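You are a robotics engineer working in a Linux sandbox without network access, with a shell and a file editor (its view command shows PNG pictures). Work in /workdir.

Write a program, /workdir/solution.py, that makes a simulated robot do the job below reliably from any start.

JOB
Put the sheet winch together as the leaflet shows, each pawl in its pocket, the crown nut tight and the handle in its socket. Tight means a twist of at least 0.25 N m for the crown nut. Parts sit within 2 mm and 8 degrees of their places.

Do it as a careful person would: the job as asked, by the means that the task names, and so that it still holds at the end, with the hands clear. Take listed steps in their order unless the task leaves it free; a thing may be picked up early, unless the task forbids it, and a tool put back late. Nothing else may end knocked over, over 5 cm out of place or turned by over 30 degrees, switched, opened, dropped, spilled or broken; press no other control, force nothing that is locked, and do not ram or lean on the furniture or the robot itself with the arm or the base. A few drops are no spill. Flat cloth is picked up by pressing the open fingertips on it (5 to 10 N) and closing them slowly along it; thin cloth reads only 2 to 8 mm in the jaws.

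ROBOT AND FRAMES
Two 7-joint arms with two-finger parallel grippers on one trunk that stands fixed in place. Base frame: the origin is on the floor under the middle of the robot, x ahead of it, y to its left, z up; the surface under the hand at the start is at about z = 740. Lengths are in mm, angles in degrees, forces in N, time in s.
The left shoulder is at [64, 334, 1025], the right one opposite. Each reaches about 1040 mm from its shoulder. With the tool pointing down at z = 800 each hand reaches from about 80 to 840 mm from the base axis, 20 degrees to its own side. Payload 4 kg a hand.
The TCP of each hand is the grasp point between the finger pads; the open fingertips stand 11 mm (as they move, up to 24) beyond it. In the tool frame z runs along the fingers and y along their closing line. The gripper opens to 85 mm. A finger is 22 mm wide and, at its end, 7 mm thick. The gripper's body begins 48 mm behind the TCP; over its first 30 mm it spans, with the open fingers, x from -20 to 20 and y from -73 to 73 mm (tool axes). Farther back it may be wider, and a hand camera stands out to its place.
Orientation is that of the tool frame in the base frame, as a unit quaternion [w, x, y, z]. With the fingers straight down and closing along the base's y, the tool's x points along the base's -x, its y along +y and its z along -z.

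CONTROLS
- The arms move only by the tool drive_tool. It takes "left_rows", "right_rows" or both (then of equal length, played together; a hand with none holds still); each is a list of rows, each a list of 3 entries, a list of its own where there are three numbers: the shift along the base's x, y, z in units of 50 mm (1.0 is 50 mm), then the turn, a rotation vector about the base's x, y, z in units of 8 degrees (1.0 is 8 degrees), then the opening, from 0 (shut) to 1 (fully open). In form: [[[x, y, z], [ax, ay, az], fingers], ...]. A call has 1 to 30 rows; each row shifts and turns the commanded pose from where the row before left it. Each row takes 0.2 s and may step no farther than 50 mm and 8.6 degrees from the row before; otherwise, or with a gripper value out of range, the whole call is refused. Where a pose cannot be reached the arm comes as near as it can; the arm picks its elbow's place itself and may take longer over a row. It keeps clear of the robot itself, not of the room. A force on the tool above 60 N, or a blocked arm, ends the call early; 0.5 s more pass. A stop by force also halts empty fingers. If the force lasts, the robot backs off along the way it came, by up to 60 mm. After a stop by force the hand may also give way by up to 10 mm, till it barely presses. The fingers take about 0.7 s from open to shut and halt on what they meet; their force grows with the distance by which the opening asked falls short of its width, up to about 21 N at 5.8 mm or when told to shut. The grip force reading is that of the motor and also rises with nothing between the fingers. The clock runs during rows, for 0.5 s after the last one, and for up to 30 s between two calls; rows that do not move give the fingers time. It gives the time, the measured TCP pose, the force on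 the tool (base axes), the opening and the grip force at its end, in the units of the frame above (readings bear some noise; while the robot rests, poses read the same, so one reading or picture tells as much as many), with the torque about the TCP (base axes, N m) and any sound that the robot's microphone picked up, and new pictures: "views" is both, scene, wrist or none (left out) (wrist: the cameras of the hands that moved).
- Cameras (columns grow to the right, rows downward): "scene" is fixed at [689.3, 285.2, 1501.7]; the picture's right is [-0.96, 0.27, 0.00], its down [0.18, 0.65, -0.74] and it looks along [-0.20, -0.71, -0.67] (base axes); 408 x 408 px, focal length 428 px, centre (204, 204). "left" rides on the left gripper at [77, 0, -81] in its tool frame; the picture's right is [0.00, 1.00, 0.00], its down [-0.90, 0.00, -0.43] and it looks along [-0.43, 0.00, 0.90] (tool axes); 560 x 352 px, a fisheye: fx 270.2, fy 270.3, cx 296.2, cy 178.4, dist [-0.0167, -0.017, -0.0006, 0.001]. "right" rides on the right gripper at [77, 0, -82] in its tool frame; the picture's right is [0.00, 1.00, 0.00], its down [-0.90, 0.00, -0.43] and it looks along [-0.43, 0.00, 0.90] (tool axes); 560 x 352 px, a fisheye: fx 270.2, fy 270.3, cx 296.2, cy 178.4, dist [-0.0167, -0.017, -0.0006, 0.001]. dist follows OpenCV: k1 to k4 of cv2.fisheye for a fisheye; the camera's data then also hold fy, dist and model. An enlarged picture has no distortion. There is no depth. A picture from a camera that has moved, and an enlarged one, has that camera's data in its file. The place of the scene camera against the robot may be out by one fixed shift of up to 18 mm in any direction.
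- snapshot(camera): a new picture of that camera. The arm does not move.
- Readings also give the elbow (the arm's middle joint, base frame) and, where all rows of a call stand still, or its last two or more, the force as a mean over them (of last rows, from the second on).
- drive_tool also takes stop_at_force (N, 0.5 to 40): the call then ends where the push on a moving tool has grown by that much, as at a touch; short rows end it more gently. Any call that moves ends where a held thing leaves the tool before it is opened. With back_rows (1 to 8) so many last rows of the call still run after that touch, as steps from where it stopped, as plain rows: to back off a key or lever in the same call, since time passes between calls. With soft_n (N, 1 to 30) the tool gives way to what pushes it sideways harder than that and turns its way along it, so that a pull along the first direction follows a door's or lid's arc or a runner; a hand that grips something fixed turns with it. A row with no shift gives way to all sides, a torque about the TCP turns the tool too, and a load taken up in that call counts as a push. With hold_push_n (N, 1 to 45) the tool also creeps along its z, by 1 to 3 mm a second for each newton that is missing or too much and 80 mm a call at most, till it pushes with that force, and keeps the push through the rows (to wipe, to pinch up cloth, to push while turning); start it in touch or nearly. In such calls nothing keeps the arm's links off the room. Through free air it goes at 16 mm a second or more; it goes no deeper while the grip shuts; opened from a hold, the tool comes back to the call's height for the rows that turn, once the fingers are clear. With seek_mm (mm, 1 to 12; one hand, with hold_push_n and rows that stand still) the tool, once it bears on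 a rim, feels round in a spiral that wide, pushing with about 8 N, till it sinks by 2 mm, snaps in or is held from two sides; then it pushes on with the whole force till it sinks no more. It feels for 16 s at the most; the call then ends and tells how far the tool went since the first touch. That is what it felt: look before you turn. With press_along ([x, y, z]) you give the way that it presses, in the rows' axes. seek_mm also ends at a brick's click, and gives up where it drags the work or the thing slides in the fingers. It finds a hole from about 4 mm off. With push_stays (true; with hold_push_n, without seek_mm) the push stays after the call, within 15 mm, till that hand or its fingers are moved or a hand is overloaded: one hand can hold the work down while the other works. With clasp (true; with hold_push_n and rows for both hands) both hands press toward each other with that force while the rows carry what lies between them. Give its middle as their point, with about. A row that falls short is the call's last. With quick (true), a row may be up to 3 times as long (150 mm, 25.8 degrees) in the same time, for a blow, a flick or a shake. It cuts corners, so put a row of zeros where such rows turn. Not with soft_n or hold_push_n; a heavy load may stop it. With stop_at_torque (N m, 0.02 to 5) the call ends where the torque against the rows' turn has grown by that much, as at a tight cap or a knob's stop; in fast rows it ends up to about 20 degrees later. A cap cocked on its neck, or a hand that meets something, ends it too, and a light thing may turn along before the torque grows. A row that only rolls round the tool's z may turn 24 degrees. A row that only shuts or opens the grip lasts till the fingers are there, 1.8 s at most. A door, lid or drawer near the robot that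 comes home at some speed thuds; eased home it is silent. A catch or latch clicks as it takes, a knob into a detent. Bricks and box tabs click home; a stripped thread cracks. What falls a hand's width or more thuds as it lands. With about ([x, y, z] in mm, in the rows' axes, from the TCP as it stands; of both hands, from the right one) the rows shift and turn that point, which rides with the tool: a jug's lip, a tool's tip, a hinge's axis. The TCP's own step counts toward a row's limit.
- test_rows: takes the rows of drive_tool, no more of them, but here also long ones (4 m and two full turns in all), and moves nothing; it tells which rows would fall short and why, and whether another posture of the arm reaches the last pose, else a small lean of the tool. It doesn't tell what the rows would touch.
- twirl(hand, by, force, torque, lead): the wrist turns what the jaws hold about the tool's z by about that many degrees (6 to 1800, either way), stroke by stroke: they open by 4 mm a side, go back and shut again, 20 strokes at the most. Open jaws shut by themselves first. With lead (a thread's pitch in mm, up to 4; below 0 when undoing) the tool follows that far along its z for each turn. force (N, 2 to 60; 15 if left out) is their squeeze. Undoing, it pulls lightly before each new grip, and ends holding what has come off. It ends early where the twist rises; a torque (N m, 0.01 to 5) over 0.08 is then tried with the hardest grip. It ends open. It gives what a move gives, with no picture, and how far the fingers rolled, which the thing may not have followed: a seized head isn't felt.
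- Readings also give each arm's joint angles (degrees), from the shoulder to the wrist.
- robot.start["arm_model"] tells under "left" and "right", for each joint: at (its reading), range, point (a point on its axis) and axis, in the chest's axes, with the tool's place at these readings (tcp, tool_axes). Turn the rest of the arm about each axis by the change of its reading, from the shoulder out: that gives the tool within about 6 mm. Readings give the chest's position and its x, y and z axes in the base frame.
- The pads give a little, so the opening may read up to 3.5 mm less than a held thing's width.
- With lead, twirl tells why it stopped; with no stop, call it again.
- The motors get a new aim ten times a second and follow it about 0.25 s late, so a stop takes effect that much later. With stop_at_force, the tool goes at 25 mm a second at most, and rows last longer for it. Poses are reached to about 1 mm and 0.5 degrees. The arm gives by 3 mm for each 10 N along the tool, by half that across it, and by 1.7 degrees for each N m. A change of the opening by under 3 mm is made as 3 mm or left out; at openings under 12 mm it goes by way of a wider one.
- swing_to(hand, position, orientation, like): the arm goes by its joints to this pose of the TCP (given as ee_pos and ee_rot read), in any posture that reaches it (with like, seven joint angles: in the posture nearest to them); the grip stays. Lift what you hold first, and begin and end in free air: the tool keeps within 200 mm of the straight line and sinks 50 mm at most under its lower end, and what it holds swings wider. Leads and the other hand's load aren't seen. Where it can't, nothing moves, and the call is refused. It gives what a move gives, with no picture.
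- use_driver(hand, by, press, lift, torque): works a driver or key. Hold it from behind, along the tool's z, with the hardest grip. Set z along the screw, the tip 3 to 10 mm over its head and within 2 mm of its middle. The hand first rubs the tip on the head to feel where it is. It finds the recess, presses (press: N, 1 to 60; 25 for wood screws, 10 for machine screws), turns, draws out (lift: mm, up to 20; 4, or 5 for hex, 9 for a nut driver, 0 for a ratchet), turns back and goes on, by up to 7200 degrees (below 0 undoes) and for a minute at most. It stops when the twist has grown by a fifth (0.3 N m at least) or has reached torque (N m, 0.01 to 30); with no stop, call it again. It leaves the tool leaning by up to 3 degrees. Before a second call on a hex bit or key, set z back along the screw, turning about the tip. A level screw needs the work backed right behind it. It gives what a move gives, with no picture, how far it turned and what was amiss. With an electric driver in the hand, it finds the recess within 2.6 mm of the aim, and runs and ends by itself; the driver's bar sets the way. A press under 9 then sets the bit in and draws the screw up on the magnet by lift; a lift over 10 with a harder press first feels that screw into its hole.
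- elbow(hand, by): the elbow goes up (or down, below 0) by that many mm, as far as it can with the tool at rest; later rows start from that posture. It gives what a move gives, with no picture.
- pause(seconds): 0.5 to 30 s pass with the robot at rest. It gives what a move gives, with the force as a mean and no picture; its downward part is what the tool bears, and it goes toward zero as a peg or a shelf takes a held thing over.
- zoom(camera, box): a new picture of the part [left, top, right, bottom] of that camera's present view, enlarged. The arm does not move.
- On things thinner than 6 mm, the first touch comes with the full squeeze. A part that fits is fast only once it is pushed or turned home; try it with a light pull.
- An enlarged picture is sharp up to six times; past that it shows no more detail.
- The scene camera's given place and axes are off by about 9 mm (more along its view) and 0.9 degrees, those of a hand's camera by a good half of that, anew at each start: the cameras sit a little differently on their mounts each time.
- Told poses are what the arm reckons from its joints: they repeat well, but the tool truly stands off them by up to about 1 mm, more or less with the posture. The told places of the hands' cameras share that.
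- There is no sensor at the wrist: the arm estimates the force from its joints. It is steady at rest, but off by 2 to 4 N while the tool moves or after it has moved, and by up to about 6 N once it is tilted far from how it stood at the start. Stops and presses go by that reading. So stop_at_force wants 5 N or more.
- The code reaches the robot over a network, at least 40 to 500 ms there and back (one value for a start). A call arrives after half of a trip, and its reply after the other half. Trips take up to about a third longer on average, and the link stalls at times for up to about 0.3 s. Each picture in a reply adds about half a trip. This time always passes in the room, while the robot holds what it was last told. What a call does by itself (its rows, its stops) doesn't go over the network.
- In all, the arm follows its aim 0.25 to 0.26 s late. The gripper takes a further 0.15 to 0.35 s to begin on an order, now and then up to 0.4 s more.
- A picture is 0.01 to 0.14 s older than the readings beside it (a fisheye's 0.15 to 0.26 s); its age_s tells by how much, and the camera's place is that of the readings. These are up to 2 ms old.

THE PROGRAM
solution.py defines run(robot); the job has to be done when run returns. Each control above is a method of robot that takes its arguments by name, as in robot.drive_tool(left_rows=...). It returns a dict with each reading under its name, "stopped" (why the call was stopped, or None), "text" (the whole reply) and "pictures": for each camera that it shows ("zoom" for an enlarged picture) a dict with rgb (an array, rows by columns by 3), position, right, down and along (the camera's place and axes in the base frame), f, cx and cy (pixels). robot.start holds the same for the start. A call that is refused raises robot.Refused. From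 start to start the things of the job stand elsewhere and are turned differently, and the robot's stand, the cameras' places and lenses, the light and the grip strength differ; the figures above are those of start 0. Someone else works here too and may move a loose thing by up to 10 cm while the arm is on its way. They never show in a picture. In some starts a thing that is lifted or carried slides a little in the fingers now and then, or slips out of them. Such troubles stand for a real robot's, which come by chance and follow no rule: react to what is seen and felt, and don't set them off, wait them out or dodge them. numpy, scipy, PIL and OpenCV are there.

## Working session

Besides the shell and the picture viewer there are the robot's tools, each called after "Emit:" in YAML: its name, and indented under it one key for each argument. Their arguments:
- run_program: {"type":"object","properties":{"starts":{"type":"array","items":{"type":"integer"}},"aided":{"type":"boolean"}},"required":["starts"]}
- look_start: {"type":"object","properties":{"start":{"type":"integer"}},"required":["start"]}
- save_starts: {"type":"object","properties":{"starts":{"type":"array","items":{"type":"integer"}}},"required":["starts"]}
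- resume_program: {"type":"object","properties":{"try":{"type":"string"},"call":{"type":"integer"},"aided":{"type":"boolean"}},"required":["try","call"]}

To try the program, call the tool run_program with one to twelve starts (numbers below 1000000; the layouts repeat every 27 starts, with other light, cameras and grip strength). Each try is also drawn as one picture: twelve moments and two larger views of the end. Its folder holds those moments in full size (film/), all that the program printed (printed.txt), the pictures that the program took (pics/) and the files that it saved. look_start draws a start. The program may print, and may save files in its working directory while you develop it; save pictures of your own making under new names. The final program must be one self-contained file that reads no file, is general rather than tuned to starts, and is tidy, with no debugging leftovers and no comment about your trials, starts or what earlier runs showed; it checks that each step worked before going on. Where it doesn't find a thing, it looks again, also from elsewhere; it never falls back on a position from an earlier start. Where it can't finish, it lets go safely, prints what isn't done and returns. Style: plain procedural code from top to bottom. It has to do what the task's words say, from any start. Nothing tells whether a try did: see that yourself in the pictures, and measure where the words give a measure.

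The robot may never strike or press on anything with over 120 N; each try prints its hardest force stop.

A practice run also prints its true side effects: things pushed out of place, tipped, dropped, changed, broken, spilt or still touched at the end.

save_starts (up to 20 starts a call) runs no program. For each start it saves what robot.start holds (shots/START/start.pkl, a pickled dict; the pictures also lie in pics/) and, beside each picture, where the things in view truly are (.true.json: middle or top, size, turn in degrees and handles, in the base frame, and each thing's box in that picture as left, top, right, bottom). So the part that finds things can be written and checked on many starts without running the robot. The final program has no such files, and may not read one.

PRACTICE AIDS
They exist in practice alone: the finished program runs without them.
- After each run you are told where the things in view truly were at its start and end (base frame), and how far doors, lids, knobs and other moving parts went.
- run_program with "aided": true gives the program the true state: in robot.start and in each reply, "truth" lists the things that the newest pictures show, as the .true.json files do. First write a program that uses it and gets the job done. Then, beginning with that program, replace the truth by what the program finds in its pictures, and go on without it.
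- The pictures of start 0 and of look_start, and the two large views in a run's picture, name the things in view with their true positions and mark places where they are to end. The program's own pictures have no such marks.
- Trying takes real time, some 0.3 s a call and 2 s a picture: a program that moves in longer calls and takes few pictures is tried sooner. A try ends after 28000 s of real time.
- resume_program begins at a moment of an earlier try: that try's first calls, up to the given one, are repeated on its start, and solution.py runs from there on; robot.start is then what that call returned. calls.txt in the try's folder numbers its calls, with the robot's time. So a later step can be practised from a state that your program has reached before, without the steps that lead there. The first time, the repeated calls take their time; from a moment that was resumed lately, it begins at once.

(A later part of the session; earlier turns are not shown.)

View /workdir/tmp/m.png

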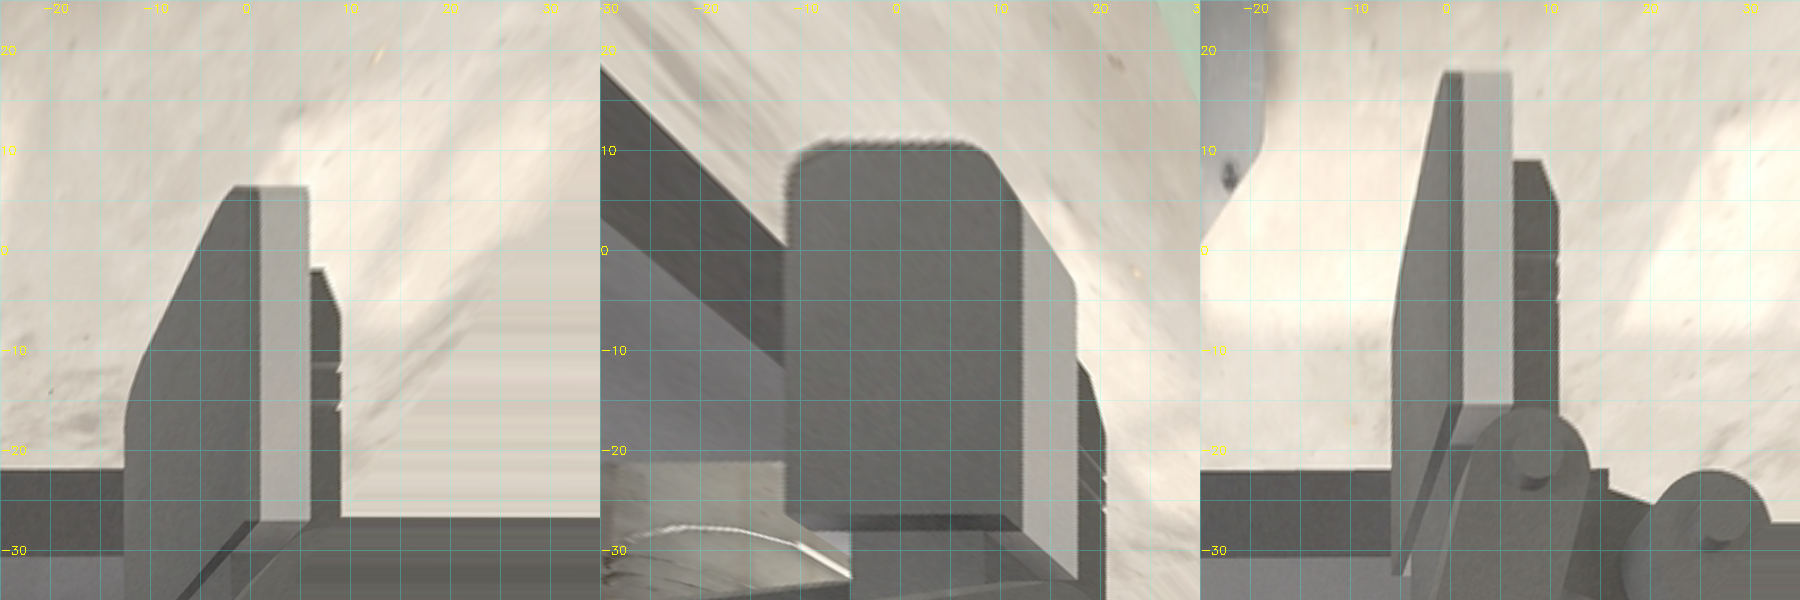

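```bash
cd /workdir; ls; ls dev tmp runs; cat dev/xlib.py
```

```text
dev
pics
runs
shots
solution.py
start0
tmp
dev:
calib0.py
e1.py
e2.py
e3.py
e4.py
e5.py
fitbase.py
fitparts.py
meas.py
s1_shapes.py
s2_edges.py
xlib.py

runs:
002_start0
004_start9
005_start9
006_start4
007_start4
008_start4
009_start4

tmp:
base.pkl
cal4.pkl
m.png
mont.py
pk.py
scenes.png
t.py
truths.py
import numpy as np, pickle, time, cv2
from scipy.spatial.transform import Rotation as Rot
DOWN=np.diag([-1.,1,-1])
S={}
def rz(a): return Rot.from_euler('z',a,degrees=True).as_matrix()
def ry(a): return Rot.from_euler('y',a,degrees=True).as_matrix()
def rx(a): return Rot.from_euler('x',a,degrees=True).as_matrix()
def init(robot):
    S['robot']=robot; S['last']=dict(robot.start); S['open']={'left':1.,'right':1.}; S['pics']=[]
def upd(r):
    S['last'].update(r); return r
def pose(h):
    q=S['last'][h+'_ee_rot']
    return np.array(S['last'][h+'_ee_pos'],float), Rot.from_quat([q[1],q[2],q[3],q[0]]).as_matrix()
def rows_to(h,p,R=None,op=None,step=45.,turn=8.,n=None):
    p0,R0=pose(h)
    if R is None: R=R0
    if op is not None: S['open'][h]=op
    d=np.array(p,float)-p0; rv=Rot.from_matrix(R@R0.T).as_rotvec(degrees=True)
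    if n is None: n=int(max(1,np.ceil(np.linalg.norm(d)/step),np.ceil(np.linalg.norm(rv)/turn)))
    return [[list(d/n/50),list(rv/n/8),S['open'][h]] for i in range(n)]
def show(h,tag=''):
    L=S['last']
    print(tag,'t',L['t'],L[h+'_ee_pos'],L[h+'_ee_rot'],'F',L[h+'_wrist_force'],'M',L[h+'_moment'],'w',L[h+'_gripper_width'],L[h+'_grip_force'],'q',L[h+'_joint angles'],L['stopped'])
def move(h,p,R=None,op=None,step=45.,turn=8.,n=None,still=0,**kw):
    rows=rows_to(h,p,R,op,step,turn,n)+[[[0,0,0],[0,0,0],S['open'][h]]]*still
    while rows:
        t=time.time()
        r=upd(S['robot'].drive_tool(**{h+'_rows':rows[:30]},**kw)); rows=rows[30:]
        show(h,'move %s (%.1fs)'%(np.round(p,1),time.time()-t))
        if r['stopped']: break
    return r
def proj(c,P):
    P=np.atleast_2d(P)-c['position']
    x,y,z=P@c['right'],P@c['down'],P@c['along']
    if c.get('model')=='fisheye':
        r=np.hypot(x,y)+1e-9; th=np.arctan2(r,z); k=c['dist']
        td=th*(1+k[0]*th**2+k[1]*th**4+k[2]*th**6+k[3]*th**8)
        return np.c_[c['cx']+c['f']*td*x/r,c['cy']+c['fy']*td*y/r]
    return np.c_[c['cx']+c['f']*x/z,c['cy']+c['f']*y/z]
def snap(h,tag=''):
    r=S['robot'].snapshot(camera=h); c=dict(r['pictures'][h]); c['tag']=tag; c['cam']=h
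    if h!='scene': c['tcp']=pose(h)
    c['truth']=r.get('truth')
    S['pics'].append(c); S['cam'+h]=c
    return c
def zoom(h,P,size,tag=''):
    c=S['cam'+h]; u=proj(c,P)[0]; half=c['f']*size/2/np.linalg.norm(np.array(P)-c['position'])
    H,W=c['rgb'].shape[:2]
    half=min(half,H/2-1); u=np.clip(u,half,[W-half,H-half])
    box=[int(round(v)) for v in (u[0]-half,u[1]-half,u[0]+half,u[1]+half)]
    r=S['robot'].zoom(camera=h,box=box); z=dict(r['pictures']['zoom']); z['tag']=tag; z['box']=box; z['cam']=h
    if h!='scene': z['tcp']=pose(h)
    z['truth']=r.get('truth')
    S['pics'].append(z); return z
def view(h,P,dist,yaw=0,lean=0,**kw):
    "camera axis aimed at P; lean 0 = tool vertical; lean -25.5 = camera vertical"
    R=rz(yaw)@ry(-lean)@DOWN
    p=np.array(P,float)-R@(np.array([77,0,-81.])+dist*np.array([-.43,0,.903]))
    return move(h,p,R,still=1,**kw)
def save(name='pics.pkl'):
    pickle.dump(S['pics'],open(name,'wb'))
import builtins
LOG=open('log.txt','w')
def print(*a): builtins.print(*a,file=LOG,flush=True)
def fk(h,q):
    m=S['robot'].start['arm_model'][h]
    R=np.eye(3); t=np.array(S['robot'].start['chest position'],float); ax=[];pt=[]
    for i in range(7):
        a=np.array(m['axis'][i]); a=a/np.linalg.norm(a); p=np.array(m['point'][i])
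        ax.append(R@a); pt.append(R@p+t)
        Q=Rot.from_rotvec(a*np.radians(q[i]-m['at'][i])).as_matrix()
        t=t+R@(p-Q@p); R=R@Q
    return R@np.array(m['tcp'])+t, R@np.array(m['tool_axes']).T, np.array(ax), np.array(pt)
def heading(h,p,R):
    "roll of the tool relative to 'camera outward', after taking out the lean"
    sh=np.array([60,330 if h=='left' else -330]); w=(p-309.5*R[:,2])[:2]-sh
    ax=np.cross(R[:,2],[0,0,-1.]); s=np.linalg.norm(ax)
    lean=ax/max(s,1e-9)*np.arctan2(s,-R[2,2])
    x=Rot.from_rotvec(lean).as_matrix()@R[:,0]
    b=np.degrees(np.arctan2(w[1],w[0]))
    return -lean, b+(np.degrees(np.arctan2(x[1],x[0]))-b+180)%360-180
def goto(h,p,R,op=None,still=1,**kw):
    p=np.array(p,float); p0,R0=pose(h)
    if op is not None: S['open'][h]=op
    l0,y0=heading(h,p0,R0); l1,y1=heading(h,p,R)
    n=int(np.ceil(max(1,np.linalg.norm(p-p0)/45,np.hypot(abs(y1-y0)*1.1,1.3*np.degrees(np.linalg.norm(l1-l0)))/7.5)))
    rows=[]; Rp=R0
    for i in range(1,n+1):
        f=i/n; Ri=Rot.from_rotvec(l0+(l1-l0)*f).as_matrix()@rz(y0+(y1-y0)*f+180)@DOWN
        rows.append([list((p-p0)/n/50),list(Rot.from_matrix(Ri@Rp.T).as_rotvec(degrees=True)/8),S['open'][h]]); Rp=Ri
    rows+=[[[0,0,0],[0,0,0],S['open'][h]]]*still
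    while rows:
        t=time.time()
        r=upd(S['robot'].drive_tool(**{h+'_rows':rows[:30]},**kw)); rows=rows[30:]
        show(h,'goto %s (%.1fs)'%(np.round(p,1),time.time()-t))
        if r['stopped']: break
    return r
def view(h,P,dist,yaw=0,lean=0,**kw):
    R=rz(yaw)@ry(-lean)@DOWN
    p=np.array(P,float)-R@(np.array([77,0,-81.])+dist*np.array([-.43,0,.903]))
    return goto(h,p,R,still=2,**kw)
def grip(h,op,n=3,**kw):
    S['open'][h]=op
    r=upd(S['robot'].drive_tool(**{h+'_rows':[[[0,0,0],[0,0,0],op]]*n},**kw)); show(h,'grip'); return r
```

```bash
cd /workdir; cat dev/s1_shapes.py; cat dev/s2_edges.py
```

```text
import itertools

import cv2
import numpy as np
from numpy.lib.stride_tricks import sliding_window_view
from scipy.spatial import ConvexHull
from scipy.spatial.transform import Rotation

X, Y, Z = np.eye(3)


# ---------------------------------------------------------------- poses

def unit(v):
    return v / np.maximum(np.linalg.norm(v, axis=-1, keepdims=True), 1e-12)


def turn(vector):
    """Rotation matrix of a rotation vector in degrees."""
    return Rotation.from_rotvec(vector, degrees=True).as_matrix()


def turn_vector(matrix):
    return Rotation.from_matrix(matrix).as_rotvec(degrees=True)


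def turn_between(a, b):
    """Rotation vector of the shortest turn from direction a to direction b."""
    axis = np.cross(a, b)
    return unit(axis) * np.degrees(np.arctan2(np.linalg.norm(axis), np.dot(a, b)))


def angle_between(a, b):
    return np.degrees(np.arccos(np.clip(np.sum(unit(a) * unit(b), axis=-1), -1, 1)))


def bearing(v):
    return np.degrees(np.arctan2(v[..., 1], v[..., 0]))


def wrap(angle):
    return (angle + 180) % 360 - 180


def frame(place=(0, 0, 0), axes=np.eye(3)):
    pose = np.eye(4)
    pose[:3, :3], pose[:3, 3] = axes, place
    return pose


def spun(vector):
    return frame(axes=turn(vector))


def inverse(pose):
    return frame(-pose[:3, :3].T @ pose[:3, 3], pose[:3, :3].T)


def moved(pose, points):
    return np.asarray(points, float) @ pose[:3, :3].T + pose[:3, 3]


# ---------------------------------------------------------------- shapes
# A solid is a stack of closed rings of vertices; a shape is a list of solids.

def circle(radius, flat=None, corners=48):
    """A circle, cut off at y = -flat if that is given."""
    angle = np.arange(corners) * 2 * np.pi / corners
    outline = radius * np.c_[np.cos(angle), np.sin(angle)]
    if flat:
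        cut = np.flatnonzero(outline[:, 1] < -flat + 0.04 * radius)
        half = np.sqrt(radius ** 2 - flat ** 2)
        outline[cut] = np.c_[np.linspace(-half, half, len(cut)), np.full(len(cut), -flat)]
    return outline


def rectangle(x0, x1, y0, y1):
    return np.array([[x0, y0], [x1, y0], [x1, y1], [x0, y1]], float)


def inset(outline, by):
    along = unit(np.roll(outline, -1, 0) - outline)
    inward = np.c_[-along[:, 1], along[:, 0]]
    both = inward + np.roll(inward, 1, 0)
    return outline + by * both / np.sum(both * inward, 1, keepdims=True)


def stack(*levels):
    return np.array([np.c_[outline, np.full(len(outline), z)] for outline, z in levels])


def lathe(*profile):
    return stack(*[(circle(radius), z) for radius, z in profile])


def prism(outline, z0, z1, chamfer=0):
    middle = 0 * outline + outline.mean(0)
    if not chamfer:
        return stack((middle, z0), (outline, z0), (outline, z1), (middle, z1))
    inner = inset(outline, chamfer)
    return stack((middle, z0), (inner, z0), (outline, z0 + chamfer), (outline, z1 - chamfer), (inner, z1), (middle, z1))


def block(x0, x1, y0, y1, z0, z1, chamfer=0):
    return prism(rectangle(x0, x1, y0, y1), z0, z1, chamfer)


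def tube(bore, outside, height, lead_in, chamfer):
    mouth, face = inset(bore, -lead_in), inset(outside, chamfer)
    return stack((mouth, 0), (face, 0), (outside, chamfer), (outside, height - chamfer), (face, height),
                 (mouth, height), (bore, height - lead_in), (bore, lead_in), (mouth, 0))


def make_shape(*solids, spacing=2.5):
    """Triangles of the solids, and points along their edges with the normals of the faces on either side."""
    vertices, triangles, edges, sides = [], [], [], []
    for rings in solids:
        index = sum(map(len, vertices)) + np.arange(rings[..., 0].size).reshape(rings.shape[:2])
        after, ahead = np.roll(index, -1, 1), np.roll(rings, -1, 1)
        normal = unit(np.cross(ahead[1:] - rings[:-1], rings[1:] - ahead[:-1]))
        first = 0 if np.allclose(rings[0], rings[-1]) else 1
        vertices.append(rings.reshape(-1, 3))
        triangles += [np.stack([index[:-1], after[:-1], after[1:]], -1), np.stack([index[:-1], after[1:], index[1:]], -1)]
        edges += [np.stack([index[first:-1], after[first:-1]], -1), np.stack([index[:-1], index[1:]], -1)]
        sides += [np.stack([np.roll(normal, 1, 0), normal], -2)[first:], np.stack([np.roll(normal, 1, 1), normal], -2)]
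    vertices = np.concatenate(vertices)
    triangles = vertices[np.concatenate([t.reshape(-1, 3) for t in triangles])]
    edges = np.concatenate([e.reshape(-1, 2) for e in edges])
    sides = np.concatenate([s.reshape(-1, 2, 3) for s in sides])
    facing = np.cross(triangles[:, 1] - triangles[:, 0], triangles[:, 2] - triangles[:, 0])
    real = np.linalg.norm(facing, axis=1) > 1e-6
    span = vertices[edges[:, 1]] - vertices[edges[:, 0]]
    length = np.linalg.norm(span, axis=1)
    count = np.ceil(length / spacing - 1e-6).astype(int)
    edge = np.repeat(np.arange(len(edges)), count)
    share = (np.arange(len(edge)) - (np.cumsum(count) - count)[edge] + 0.5) / count[edge]
    return dict(vertices=vertices, triangles=triangles[real], facing=unit(facing[real]),
                points=vertices[edges[edge, 0]] + share[:, None] * span[edge], along=unit(span[edge]),
                sides=sides[edge], length=length[edge] / count[edge],
                crease=np.sum(sides[edge, 0] * sides[edge, 1], 1) < 0.88,
                middle=(vertices.min(0) + vertices.max(0)) / 2, radius=np.linalg.norm(np.ptp(vertices, axis=0)) / 2,
                ends=edges[edge], share=share)


def hidden_by(shape, eye, points):
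    """Which points lie behind the shape as seen from the eye, all in the shape's frame."""
    corners = shape["triangles"] - eye
    corners = corners[np.sum(corners[:, 0] * shape["facing"], 1) < -1e-3]
    planes = np.cross(np.roll(corners, -1, 1), np.roll(corners, -2, 1))
    planes /= np.sum(planes[:, :1] * corners[:, :1], 2, keepdims=True)
    rays = points - eye
    a, b, c = planes.transpose(1, 0, 2).astype(np.float32) @ (rays - 0.5 * unit(rays)).T.astype(np.float32)
    return ((a >= 0) & (b >= 0) & (c >= 0) & (a + b + c > 1)).any(0)


def visible_edges(shape, eye):
    """Indices of the edge points that show from the eye: creases and outlines."""
    front = np.einsum("nij,nj->ni", shape["sides"], eye - shape["points"]) > 0
    index = np.flatnonzero((front[:, 0] != front[:, 1]) | (shape["crease"] & front[:, 0]))
    return index[~hidden_by(shape, eye, shape["points"][index] + 0.02 * shape["sides"][index].sum(1))]


def teardrop(radius, tip, tip_half):
    """The outline of a pawl or its pocket: round at -y, tapering to a blunt tip at +y."""
    points = np.r_[circle(radius, corners=24) - [0, 5], [[tip_half, tip], [-tip_half, tip]]]
    return points[ConvexHull(points).vertices]


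def ring(bore, outside, height, chamfer=0.7):
    return make_shape(tube(circle(bore), circle(outside), height, chamfer, chamfer))


def jaw(bore, hub, height):
    return make_shape(lathe((bore, 0), (37.2, 0), (38, 0.8), (38, 4), (37, 5), (hub, 5), (hub, height - 1),
                            (hub - 1, height), (bore, height), (bore, 0)))


def winch_base():
    """Origin on the bench under the post; x leads away from the bench's front, the post's flat faces -y."""
    neck, pocket = circle(13.05, flat=10.25), teardrop(6.6, 12.6, 3.1) + [33.5, 0]
    solids = [block(-75, 75, -75, 75, -2, 20, 2),
              lathe((52, 20), (52, 26.8), (50.9, 27.9), (50.2, 27.9), (50.2, 32.4), (49.6, 33), (21, 33), (21, 40.4),
                    (20.4, 41), (15, 41), (15, 124.5), (14, 125.5), (0, 125.5)),
              stack((neck, 125.5), (neck, 145), (inset(neck, 1), 146), (circle(8.4), 146), (circle(7.4), 145),
                    (circle(7.4), 125.5))]
    for quarter in range(4):
        place = spun((45 + 90 * quarter) * Z)
        solids.append(moved(place, stack((inset(pocket, -2), 33.3), (inset(pocket, -0.6), 33.02), (pocket, 32.75), (pocket, 28))))
        solids.append(moved(place, prism(circle(3.8, corners=16) + [86.3, 0], 19, 20.3)))
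    return make_shape(*solids)


def feeder_arm():
    outline = circle(23)
    outline[21:28] = [[-21.17, 9], [-35, 9], [-47, 9], [-47, 0], [-47, -9], [-35, -9], [-21.17, -9]]
    leg = rectangle(-47, -41, -9, 9)
    return make_shape(tube(circle(13.35, flat=10.55), outline, 9, 0.7, 0.7), prism(leg, -26, 1.4, 0.7)[:4])


def winch_handle():
    half_round = circle(1, corners=28)[7:22]
    return make_shape(prism(np.r_[14 * half_round, [150, 0] - 11 * half_round], 0, 11, 1),
                      prism(circle(6, corners=8), -16, 1, 0.8),
                      lathe((10.7, 11), (13.4, 40), (13.4, 70), (10, 80), (0, 80)) + [150, 0, 0])


def crown_nut():
    flutes = circle(1, corners=72) * np.tile([22.3, 21.7, 21.2, 21.7], 18)[:, None]
    return make_shape(tube(circle(13.35, corners=72), flutes, 11, 0.6, 0.6))


# ---------------------------------------------------------------- edges in pictures

def edge_energy(rgb, blur=1.0):
    """Structure tensor (xx, xy, yy) of a picture, scaled so that its grain is about 1."""
    smooth = cv2.GaussianBlur(np.sqrt(rgb.astype(np.float32) + 20), (0, 0), blur)
    gx, gy = cv2.Scharr(smooth, -1, 1, 0), cv2.Scharr(smooth, -1, 0, 1)
    energy = np.dstack([(gx * gx).sum(2), (gx * gy).sum(2), (gy * gy).sum(2)])
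    return energy / max(float(np.percentile(energy[::3, ::3, 0] + energy[::3, ::3, 2], 35)), 0.3)


def project(view, points):
    local = moved(inverse(view["pose"]), points)
    return local[..., :2] / np.maximum(local[..., 2:], 1) * view["f"] + view["centre"]


def in_picture(view, pixels, border=3):
    return np.all((pixels >= border) & (pixels < np.array(view["rgb"].shape[1::-1]) - 1 - border), -1)


def sample(image, pixels):
    pixels = pixels.astype(np.float32)
    return cv2.remap(image, pixels[..., 0], pixels[..., 1], cv2.INTER_LINEAR, borderMode=cv2.BORDER_REPLICATE)


def match_edges(view, points, along, reach):
    """For model edge points: their normals in the picture, the way to the best edge there (px) and its strength."""
    pixels = project(view, points)
    normal = unit(project(view, points + 0.1 * along) - pixels)[:, ::-1] * [1, -1]
    steps = np.arange(-int(1.6 * reach + 2), int(1.6 * reach + 2) + 1)
    energy = sample(view["energy"], pixels[:, None] + steps[:, None] * normal[:, None])
    nx, ny = normal[:, :1], normal[:, 1:]
    across = np.maximum(energy[..., 0] * nx * nx + 2 * energy[..., 1] * nx * ny + energy[..., 2] * ny * ny, 0)
    askew = np.sqrt(np.maximum(energy[..., 0] + energy[..., 2] - across, 0))[:, 1:-1]
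    across = np.sqrt(across)
    before, here, after = across[:, :-2], across[:, 1:-1], across[:, 2:]
    offset = steps[1:-1] + 0.5 * (after - before) / np.maximum(2 * here - before - after, 1e-6)
    strength = np.maximum(here - 2 * askew - 1.2, 0) * ((here >= before) & (here > after))
    strength = strength / (strength + 2)
    best = np.arange(len(points)), np.argmax(strength * np.exp(-np.minimum((offset / reach) ** 2, 30)), 1)
    return normal, np.where(strength[best] > 0, offset[best], 0), strength[best]
```

```bash
cd /workdir; cat dev/meas.py; cat tmp/truths.py; cat tmp/mont.py tmp/pk.py
```

```text
import pickle,glob,sys
exec(open('/workdir/dev/s1_shapes.py').read()); exec(open('/workdir/dev/s2_edges.py').read())
from PIL import Image
np.set_printoptions(precision=2,suppress=True,linewidth=200)
def load(run): return pickle.load(open(glob.glob(f'/workdir/runs/{run:03d}*/pics.pkl')[0],'rb'))
def mkview(p,x=np.zeros(6)):
    told=frame(p['position'],Rotation.from_matrix(np.c_[p['right'],p['down'],p['along']]).as_matrix())
    return dict(told=told,pose=told@frame(x[:3],turn(x[3:])),f=p['f'],centre=np.array([p['cx']-.5,p['cy']-.5]),rgb=p['rgb'],energy=edge_energy(p['rgb']),tag=p['tag'],truth=p.get('truth'),src=p)
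def overlay(v,items,sc=1.5):
    im=cv2.resize(v['rgb'],None,fx=sc,fy=sc,interpolation=cv2.INTER_CUBIC)
    for shape,pose in items:
        i=visible_edges(shape,moved(inverse(pose),v['pose'][:3,3]))
        for u in (project(v,moved(pose,shape['points'][i]))+.5)*sc-.5:
            if abs(u).max()<5000: cv2.circle(im,tuple(int(a*16) for a in u),14,(0,255,255),-1,cv2.LINE_AA,4)
    return im
def sheet(ims,cols,out='/workdir/tmp/m.png'):
    H=max(i.shape[0] for i in ims);W=max(i.shape[1] for i in ims); o=np.zeros((H*((len(ims)+cols-1)//cols),W*cols,3),np.uint8)
    for k,i in enumerate(ims): o[k//cols*H:k//cols*H+i.shape[0],k%cols*W:k%cols*W+i.shape[1]]=i
    Image.fromarray(o).save(out)
def fit_dims(build,dims,free,pose,views,x,reaches,fit_cam=False,dof=(0,1,2,3,4,5),per_view=0.2,dim_sd=2.):
    "joint fit of dims, pose, hand-eye, and per-viewpoint camera shifts"
    dims=dict(dims); x=np.array(x,float)
    keys=sorted(set(tuple(np.round(v['told'][:3,3]/5)) for v in views)); grp=[keys.index(tuple(np.round(v['told'][:3,3]/5))) for v in views]
    sh=np.zeros((len(keys),3))
    for reach in reaches:
        shape=make_shape(*build(dims)); dV=[]
        for k in free:
            d2=dict(dims); d2[k]+=1e-3; dV.append((np.concatenate([s.reshape(-1,3) for s in build(d2)])-shape['vertices'])/1e-3)
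        n=12+len(free)+3*len(keys); A=[];b=[];W=[]
        for v,g in zip(views,grp):
            v['pose']=frame(sh[g])@v['told']@frame(x[:3],turn(x[3:]))
            i=visible_edges(shape,moved(inverse(pose),v['pose'][:3,3])); P=moved(pose,shape['points'][i]); ok=in_picture(v,project(v,P)); i=i[ok];P=P[ok]
            if not len(i): continue
            L=moved(inverse(v['pose']),P); s=v['f']/L[:,2]; r=max(reach*np.median(s),1.)
            nrm,off,st=match_edges(v,P,shape['along'][i]@pose[:3,:3].T,r)
            gl=np.c_[nrm,-np.sum(nrm*L[:,:2],1)/L[:,2]]; gw=gl@v['pose'][:3,:3].T
            J=np.zeros((len(i),n)); J[:,:3]=gw; J[:,3:6]=np.cross(P-pose[:3,3],gw)*np.pi/180
            J[:,6:9]=-gl; J[:,9:12]=-np.cross(L,gl)*np.pi/180
            for k,d in enumerate(dV):
                f=shape['share'][i,None]; J[:,12+k]=np.sum((d[shape['ends'][i,0]]*(1-f)+d[shape['ends'][i,1]]*f)@pose[:3,:3].T*gw,1)
            J[:,12+len(free)+3*g:15+len(free)+3*g]=-gw
            A.append(J);b.append(off/s);W.append(st*np.minimum(shape['length'][i],2)/2/(1+(2*off/r)**2)/(r/np.median(s))**2)
        A=np.concatenate(A);b=np.concatenate(b);W=np.concatenate(W)
        pr=np.r_[[1e-3 if k in dof else 1e12 for k in range(6)],[1e-2 if fit_cam else 1e12]*6,[1/dim_sd**2]*len(free),[30/per_view**2]*sh.size]
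        g=A.T@(W*b); g[-sh.size:]-=pr[-sh.size:]*sh.ravel()
        d=np.linalg.solve(A.T@(A*W[:,None])+np.diag(pr),g)
        pose=frame(pose[:3,3]+d[:3],turn(d[3:6])@pose[:3,:3]); x+=d[6:12]
        for k,e in zip(free,d[12:]): dims[k]+=e
        sh+=d[-sh.size:].reshape(-1,3)
    for v,g in zip(views,grp): v['pose']=frame(sh[g])@v['told']@frame(x[:3],turn(x[3:]))
    print('rms %.3f'%np.sqrt(np.sum(W*b*b)/W.sum()),'pose',pose[:3,3],turn_vector(pose[:3,:3]),'cam',x,'shift',abs(sh).max(0),{k:round(float(dims[k]),2) for k in free})
    return dims,pose,x
def tri(views,pix):
    A=np.zeros((3,3));b=np.zeros(3)
    for v,u in zip(views,pix):
        d=unit(v['pose'][:3,:3]@np.r_[(np.array(u)-v['centre'])/v['f'],1]); M=np.eye(3)-np.outer(d,d); A+=M; b+=M@v['pose'][:3,3]
    return np.linalg.solve(A,b)
def plane(v,o,ex,ey,xr,yr,res=.1,grid=5):
    gx=np.arange(xr[0],xr[1],res);gy=np.arange(yr[1],yr[0],-res); a,b=np.meshgrid(gx,gy)
    im=sample(v['rgb'],project(v,np.array(o)+a[...,None]*ex+b[...,None]*ey)); g=im.copy()
    for t in range(-200,200,grid):
        cv2.line(g,(int(round((t-xr[0])/res)),0),(int(round((t-xr[0])/res)),9999),(0,255,255),1); cv2.line(g,(0,int(round((yr[1]-t)/res))),(9999,int(round((yr[1]-t)/res))),(0,255,255),1)
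    im=cv2.addWeighted(im,.78,g,.22,0)
    for t in range(-200,200,2*grid):
        cv2.putText(im,str(t),(int((t-xr[0])/res)-8,12),0,.4,(255,255,0)); cv2.putText(im,str(t),(0,int((yr[1]-t)/res)+4),0,.4,(255,255,0))
    return im
def side(v,o,xr,yr,res=.1,grid=5):
    return plane(v,o,unit(np.cross(np.array(o)-v['pose'][:3,3],Z)),Z,xr,yr,res,grid)
def sift_calib(views):
    from scipy.optimize import least_squares
    sift=cv2.SIFT_create(contrastThreshold=.006); F=[]
    for v in views:
        F.append(sift.detectAndCompute(cv2.cvtColor(v['rgb'],cv2.COLOR_RGB2GRAY),None))
    M=[]
    for i,j in itertools.combinations(range(len(views)),2):
        if np.linalg.norm(views[i]['told'][:3,3]-views[j]['told'][:3,3])<30: continue
        m=[a for a,b in cv2.BFMatcher().knnMatch(F[i][1],F[j][1],2) if a.distance<.7*b.distance]
        if len(m)>3: M.append((i,j,np.array([F[i][0][a.queryIdx].pt for a in m]),np.array([F[j][0][a.trainIdx].pt for a in m])))
    def res(x):
        o=[]
        for i,j,a,b in M:
            A,B=[views[k]['told']@frame(x[:3],turn(x[3:])) for k in (i,j)]
            da=np.c_[(a-views[i]['centre'])/views[i]['f'],np.ones(len(a))]@A[:3,:3].T; db=np.c_[(b-views[j]['centre'])/views[j]['f'],np.ones(len(a))]@B[:3,:3].T
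            o.append(unit(np.cross(da,db))@(A[:3,3]-B[:3,3]))
        return np.r_[np.concatenate(o),x*.1]
    x=np.zeros(6)
    for s in (5,2,.7,.3): x=least_squares(res,x,loss='cauchy',f_scale=s).x
    r=res(x); print('sift',x,len(r),(abs(r)<.5).sum())
    return x
def views4(run):
    cal=pickle.load(open('/workdir/tmp/cal4.pkl','rb'))
    return {i:mkview(p,cal[p['cam']]) for i,p in enumerate(load(run)) if 'box' in p and p['cam']!='scene'}
def tagged(V,t): return [v for v in V.values() if v['tag']==t]
import json,glob,sys,numpy as np
def truth(s):
    out=[]
    for c in ['scene','right','left']:
        for t in json.load(open(f'/workdir/shots/{s}/pics/000_{c}.true.json'))['things']:
            if not any(t['name']==o['name'] and t.get('centre')==o.get('centre') for o in out): out.append(t)
    return out
if __name__=='__main__':
    from collections import defaultdict
    D=defaultdict(list)
    for s in range(29):
        for t in truth(s): D[t['name']].append((s,t))
    for n,l in D.items():
        print(n,len(l), set(tuple(t['size']) for s,t in l), set(k for s,t in l for k in t))
        if n in ('winch handle','feeder arm'):
            for s,t in l: print('   ',s,t['centre'],t['yaw'],t['tilt'],t['foot_top_z'])
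        else:
            print('   ',sorted(set((t['tilt'],t['foot_top_z'][1]-t['foot_top_z'][0]) for s,t in l)))
#!/usr/bin/env python3
import sys
from PIL import Image, ImageDraw
import os
out=sys.argv[1]; cols=int(sys.argv[2]); sc=float(sys.argv[3]); fs=sys.argv[4:]
ims=[Image.open(f).convert('RGB') for f in fs]
ims=[i.resize((int(i.width*sc),int(i.height*sc)),Image.LANCZOS) for i in ims]
W=max(i.width for i in ims);H=max(i.height for i in ims)
rows=(len(ims)+cols-1)//cols
o=Image.new('RGB',(W*cols,H*rows))
d=ImageDraw.Draw(o)
for k,i in enumerate(ims):
    o.paste(i,(k%cols*W,k//cols*H)); d.text((k%cols*W+2,k//cols*H+2),os.path.basename(fs[k])[:-4],fill=(255,255,0))
o.save(out)
#!/usr/bin/env python3
import sys,pickle,re,numpy as np
from PIL import Image, ImageDraw
P=pickle.load(open(sys.argv[1],'rb')); pat=sys.argv[2]; cols=int(sys.argv[3]); sc=float(sys.argv[4])
L=[(i,p) for i,p in enumerate(P) if re.search(pat,p['tag']) and 'box' in p]
W=int(560*sc); o=Image.new('RGB',(W*cols,W*((len(L)+cols-1)//cols))); d=ImageDraw.Draw(o)
for k,(i,p) in enumerate(L):
    o.paste(Image.fromarray(p['rgb']).resize((W,W),Image.LANCZOS),(k%cols*W,k//cols*W)); d.text((k%cols*W+2,k//cols*W+2),f"{i} {p['tag']}",fill=(255,255,0))
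o.save('/workdir/tmp/m.png')
```

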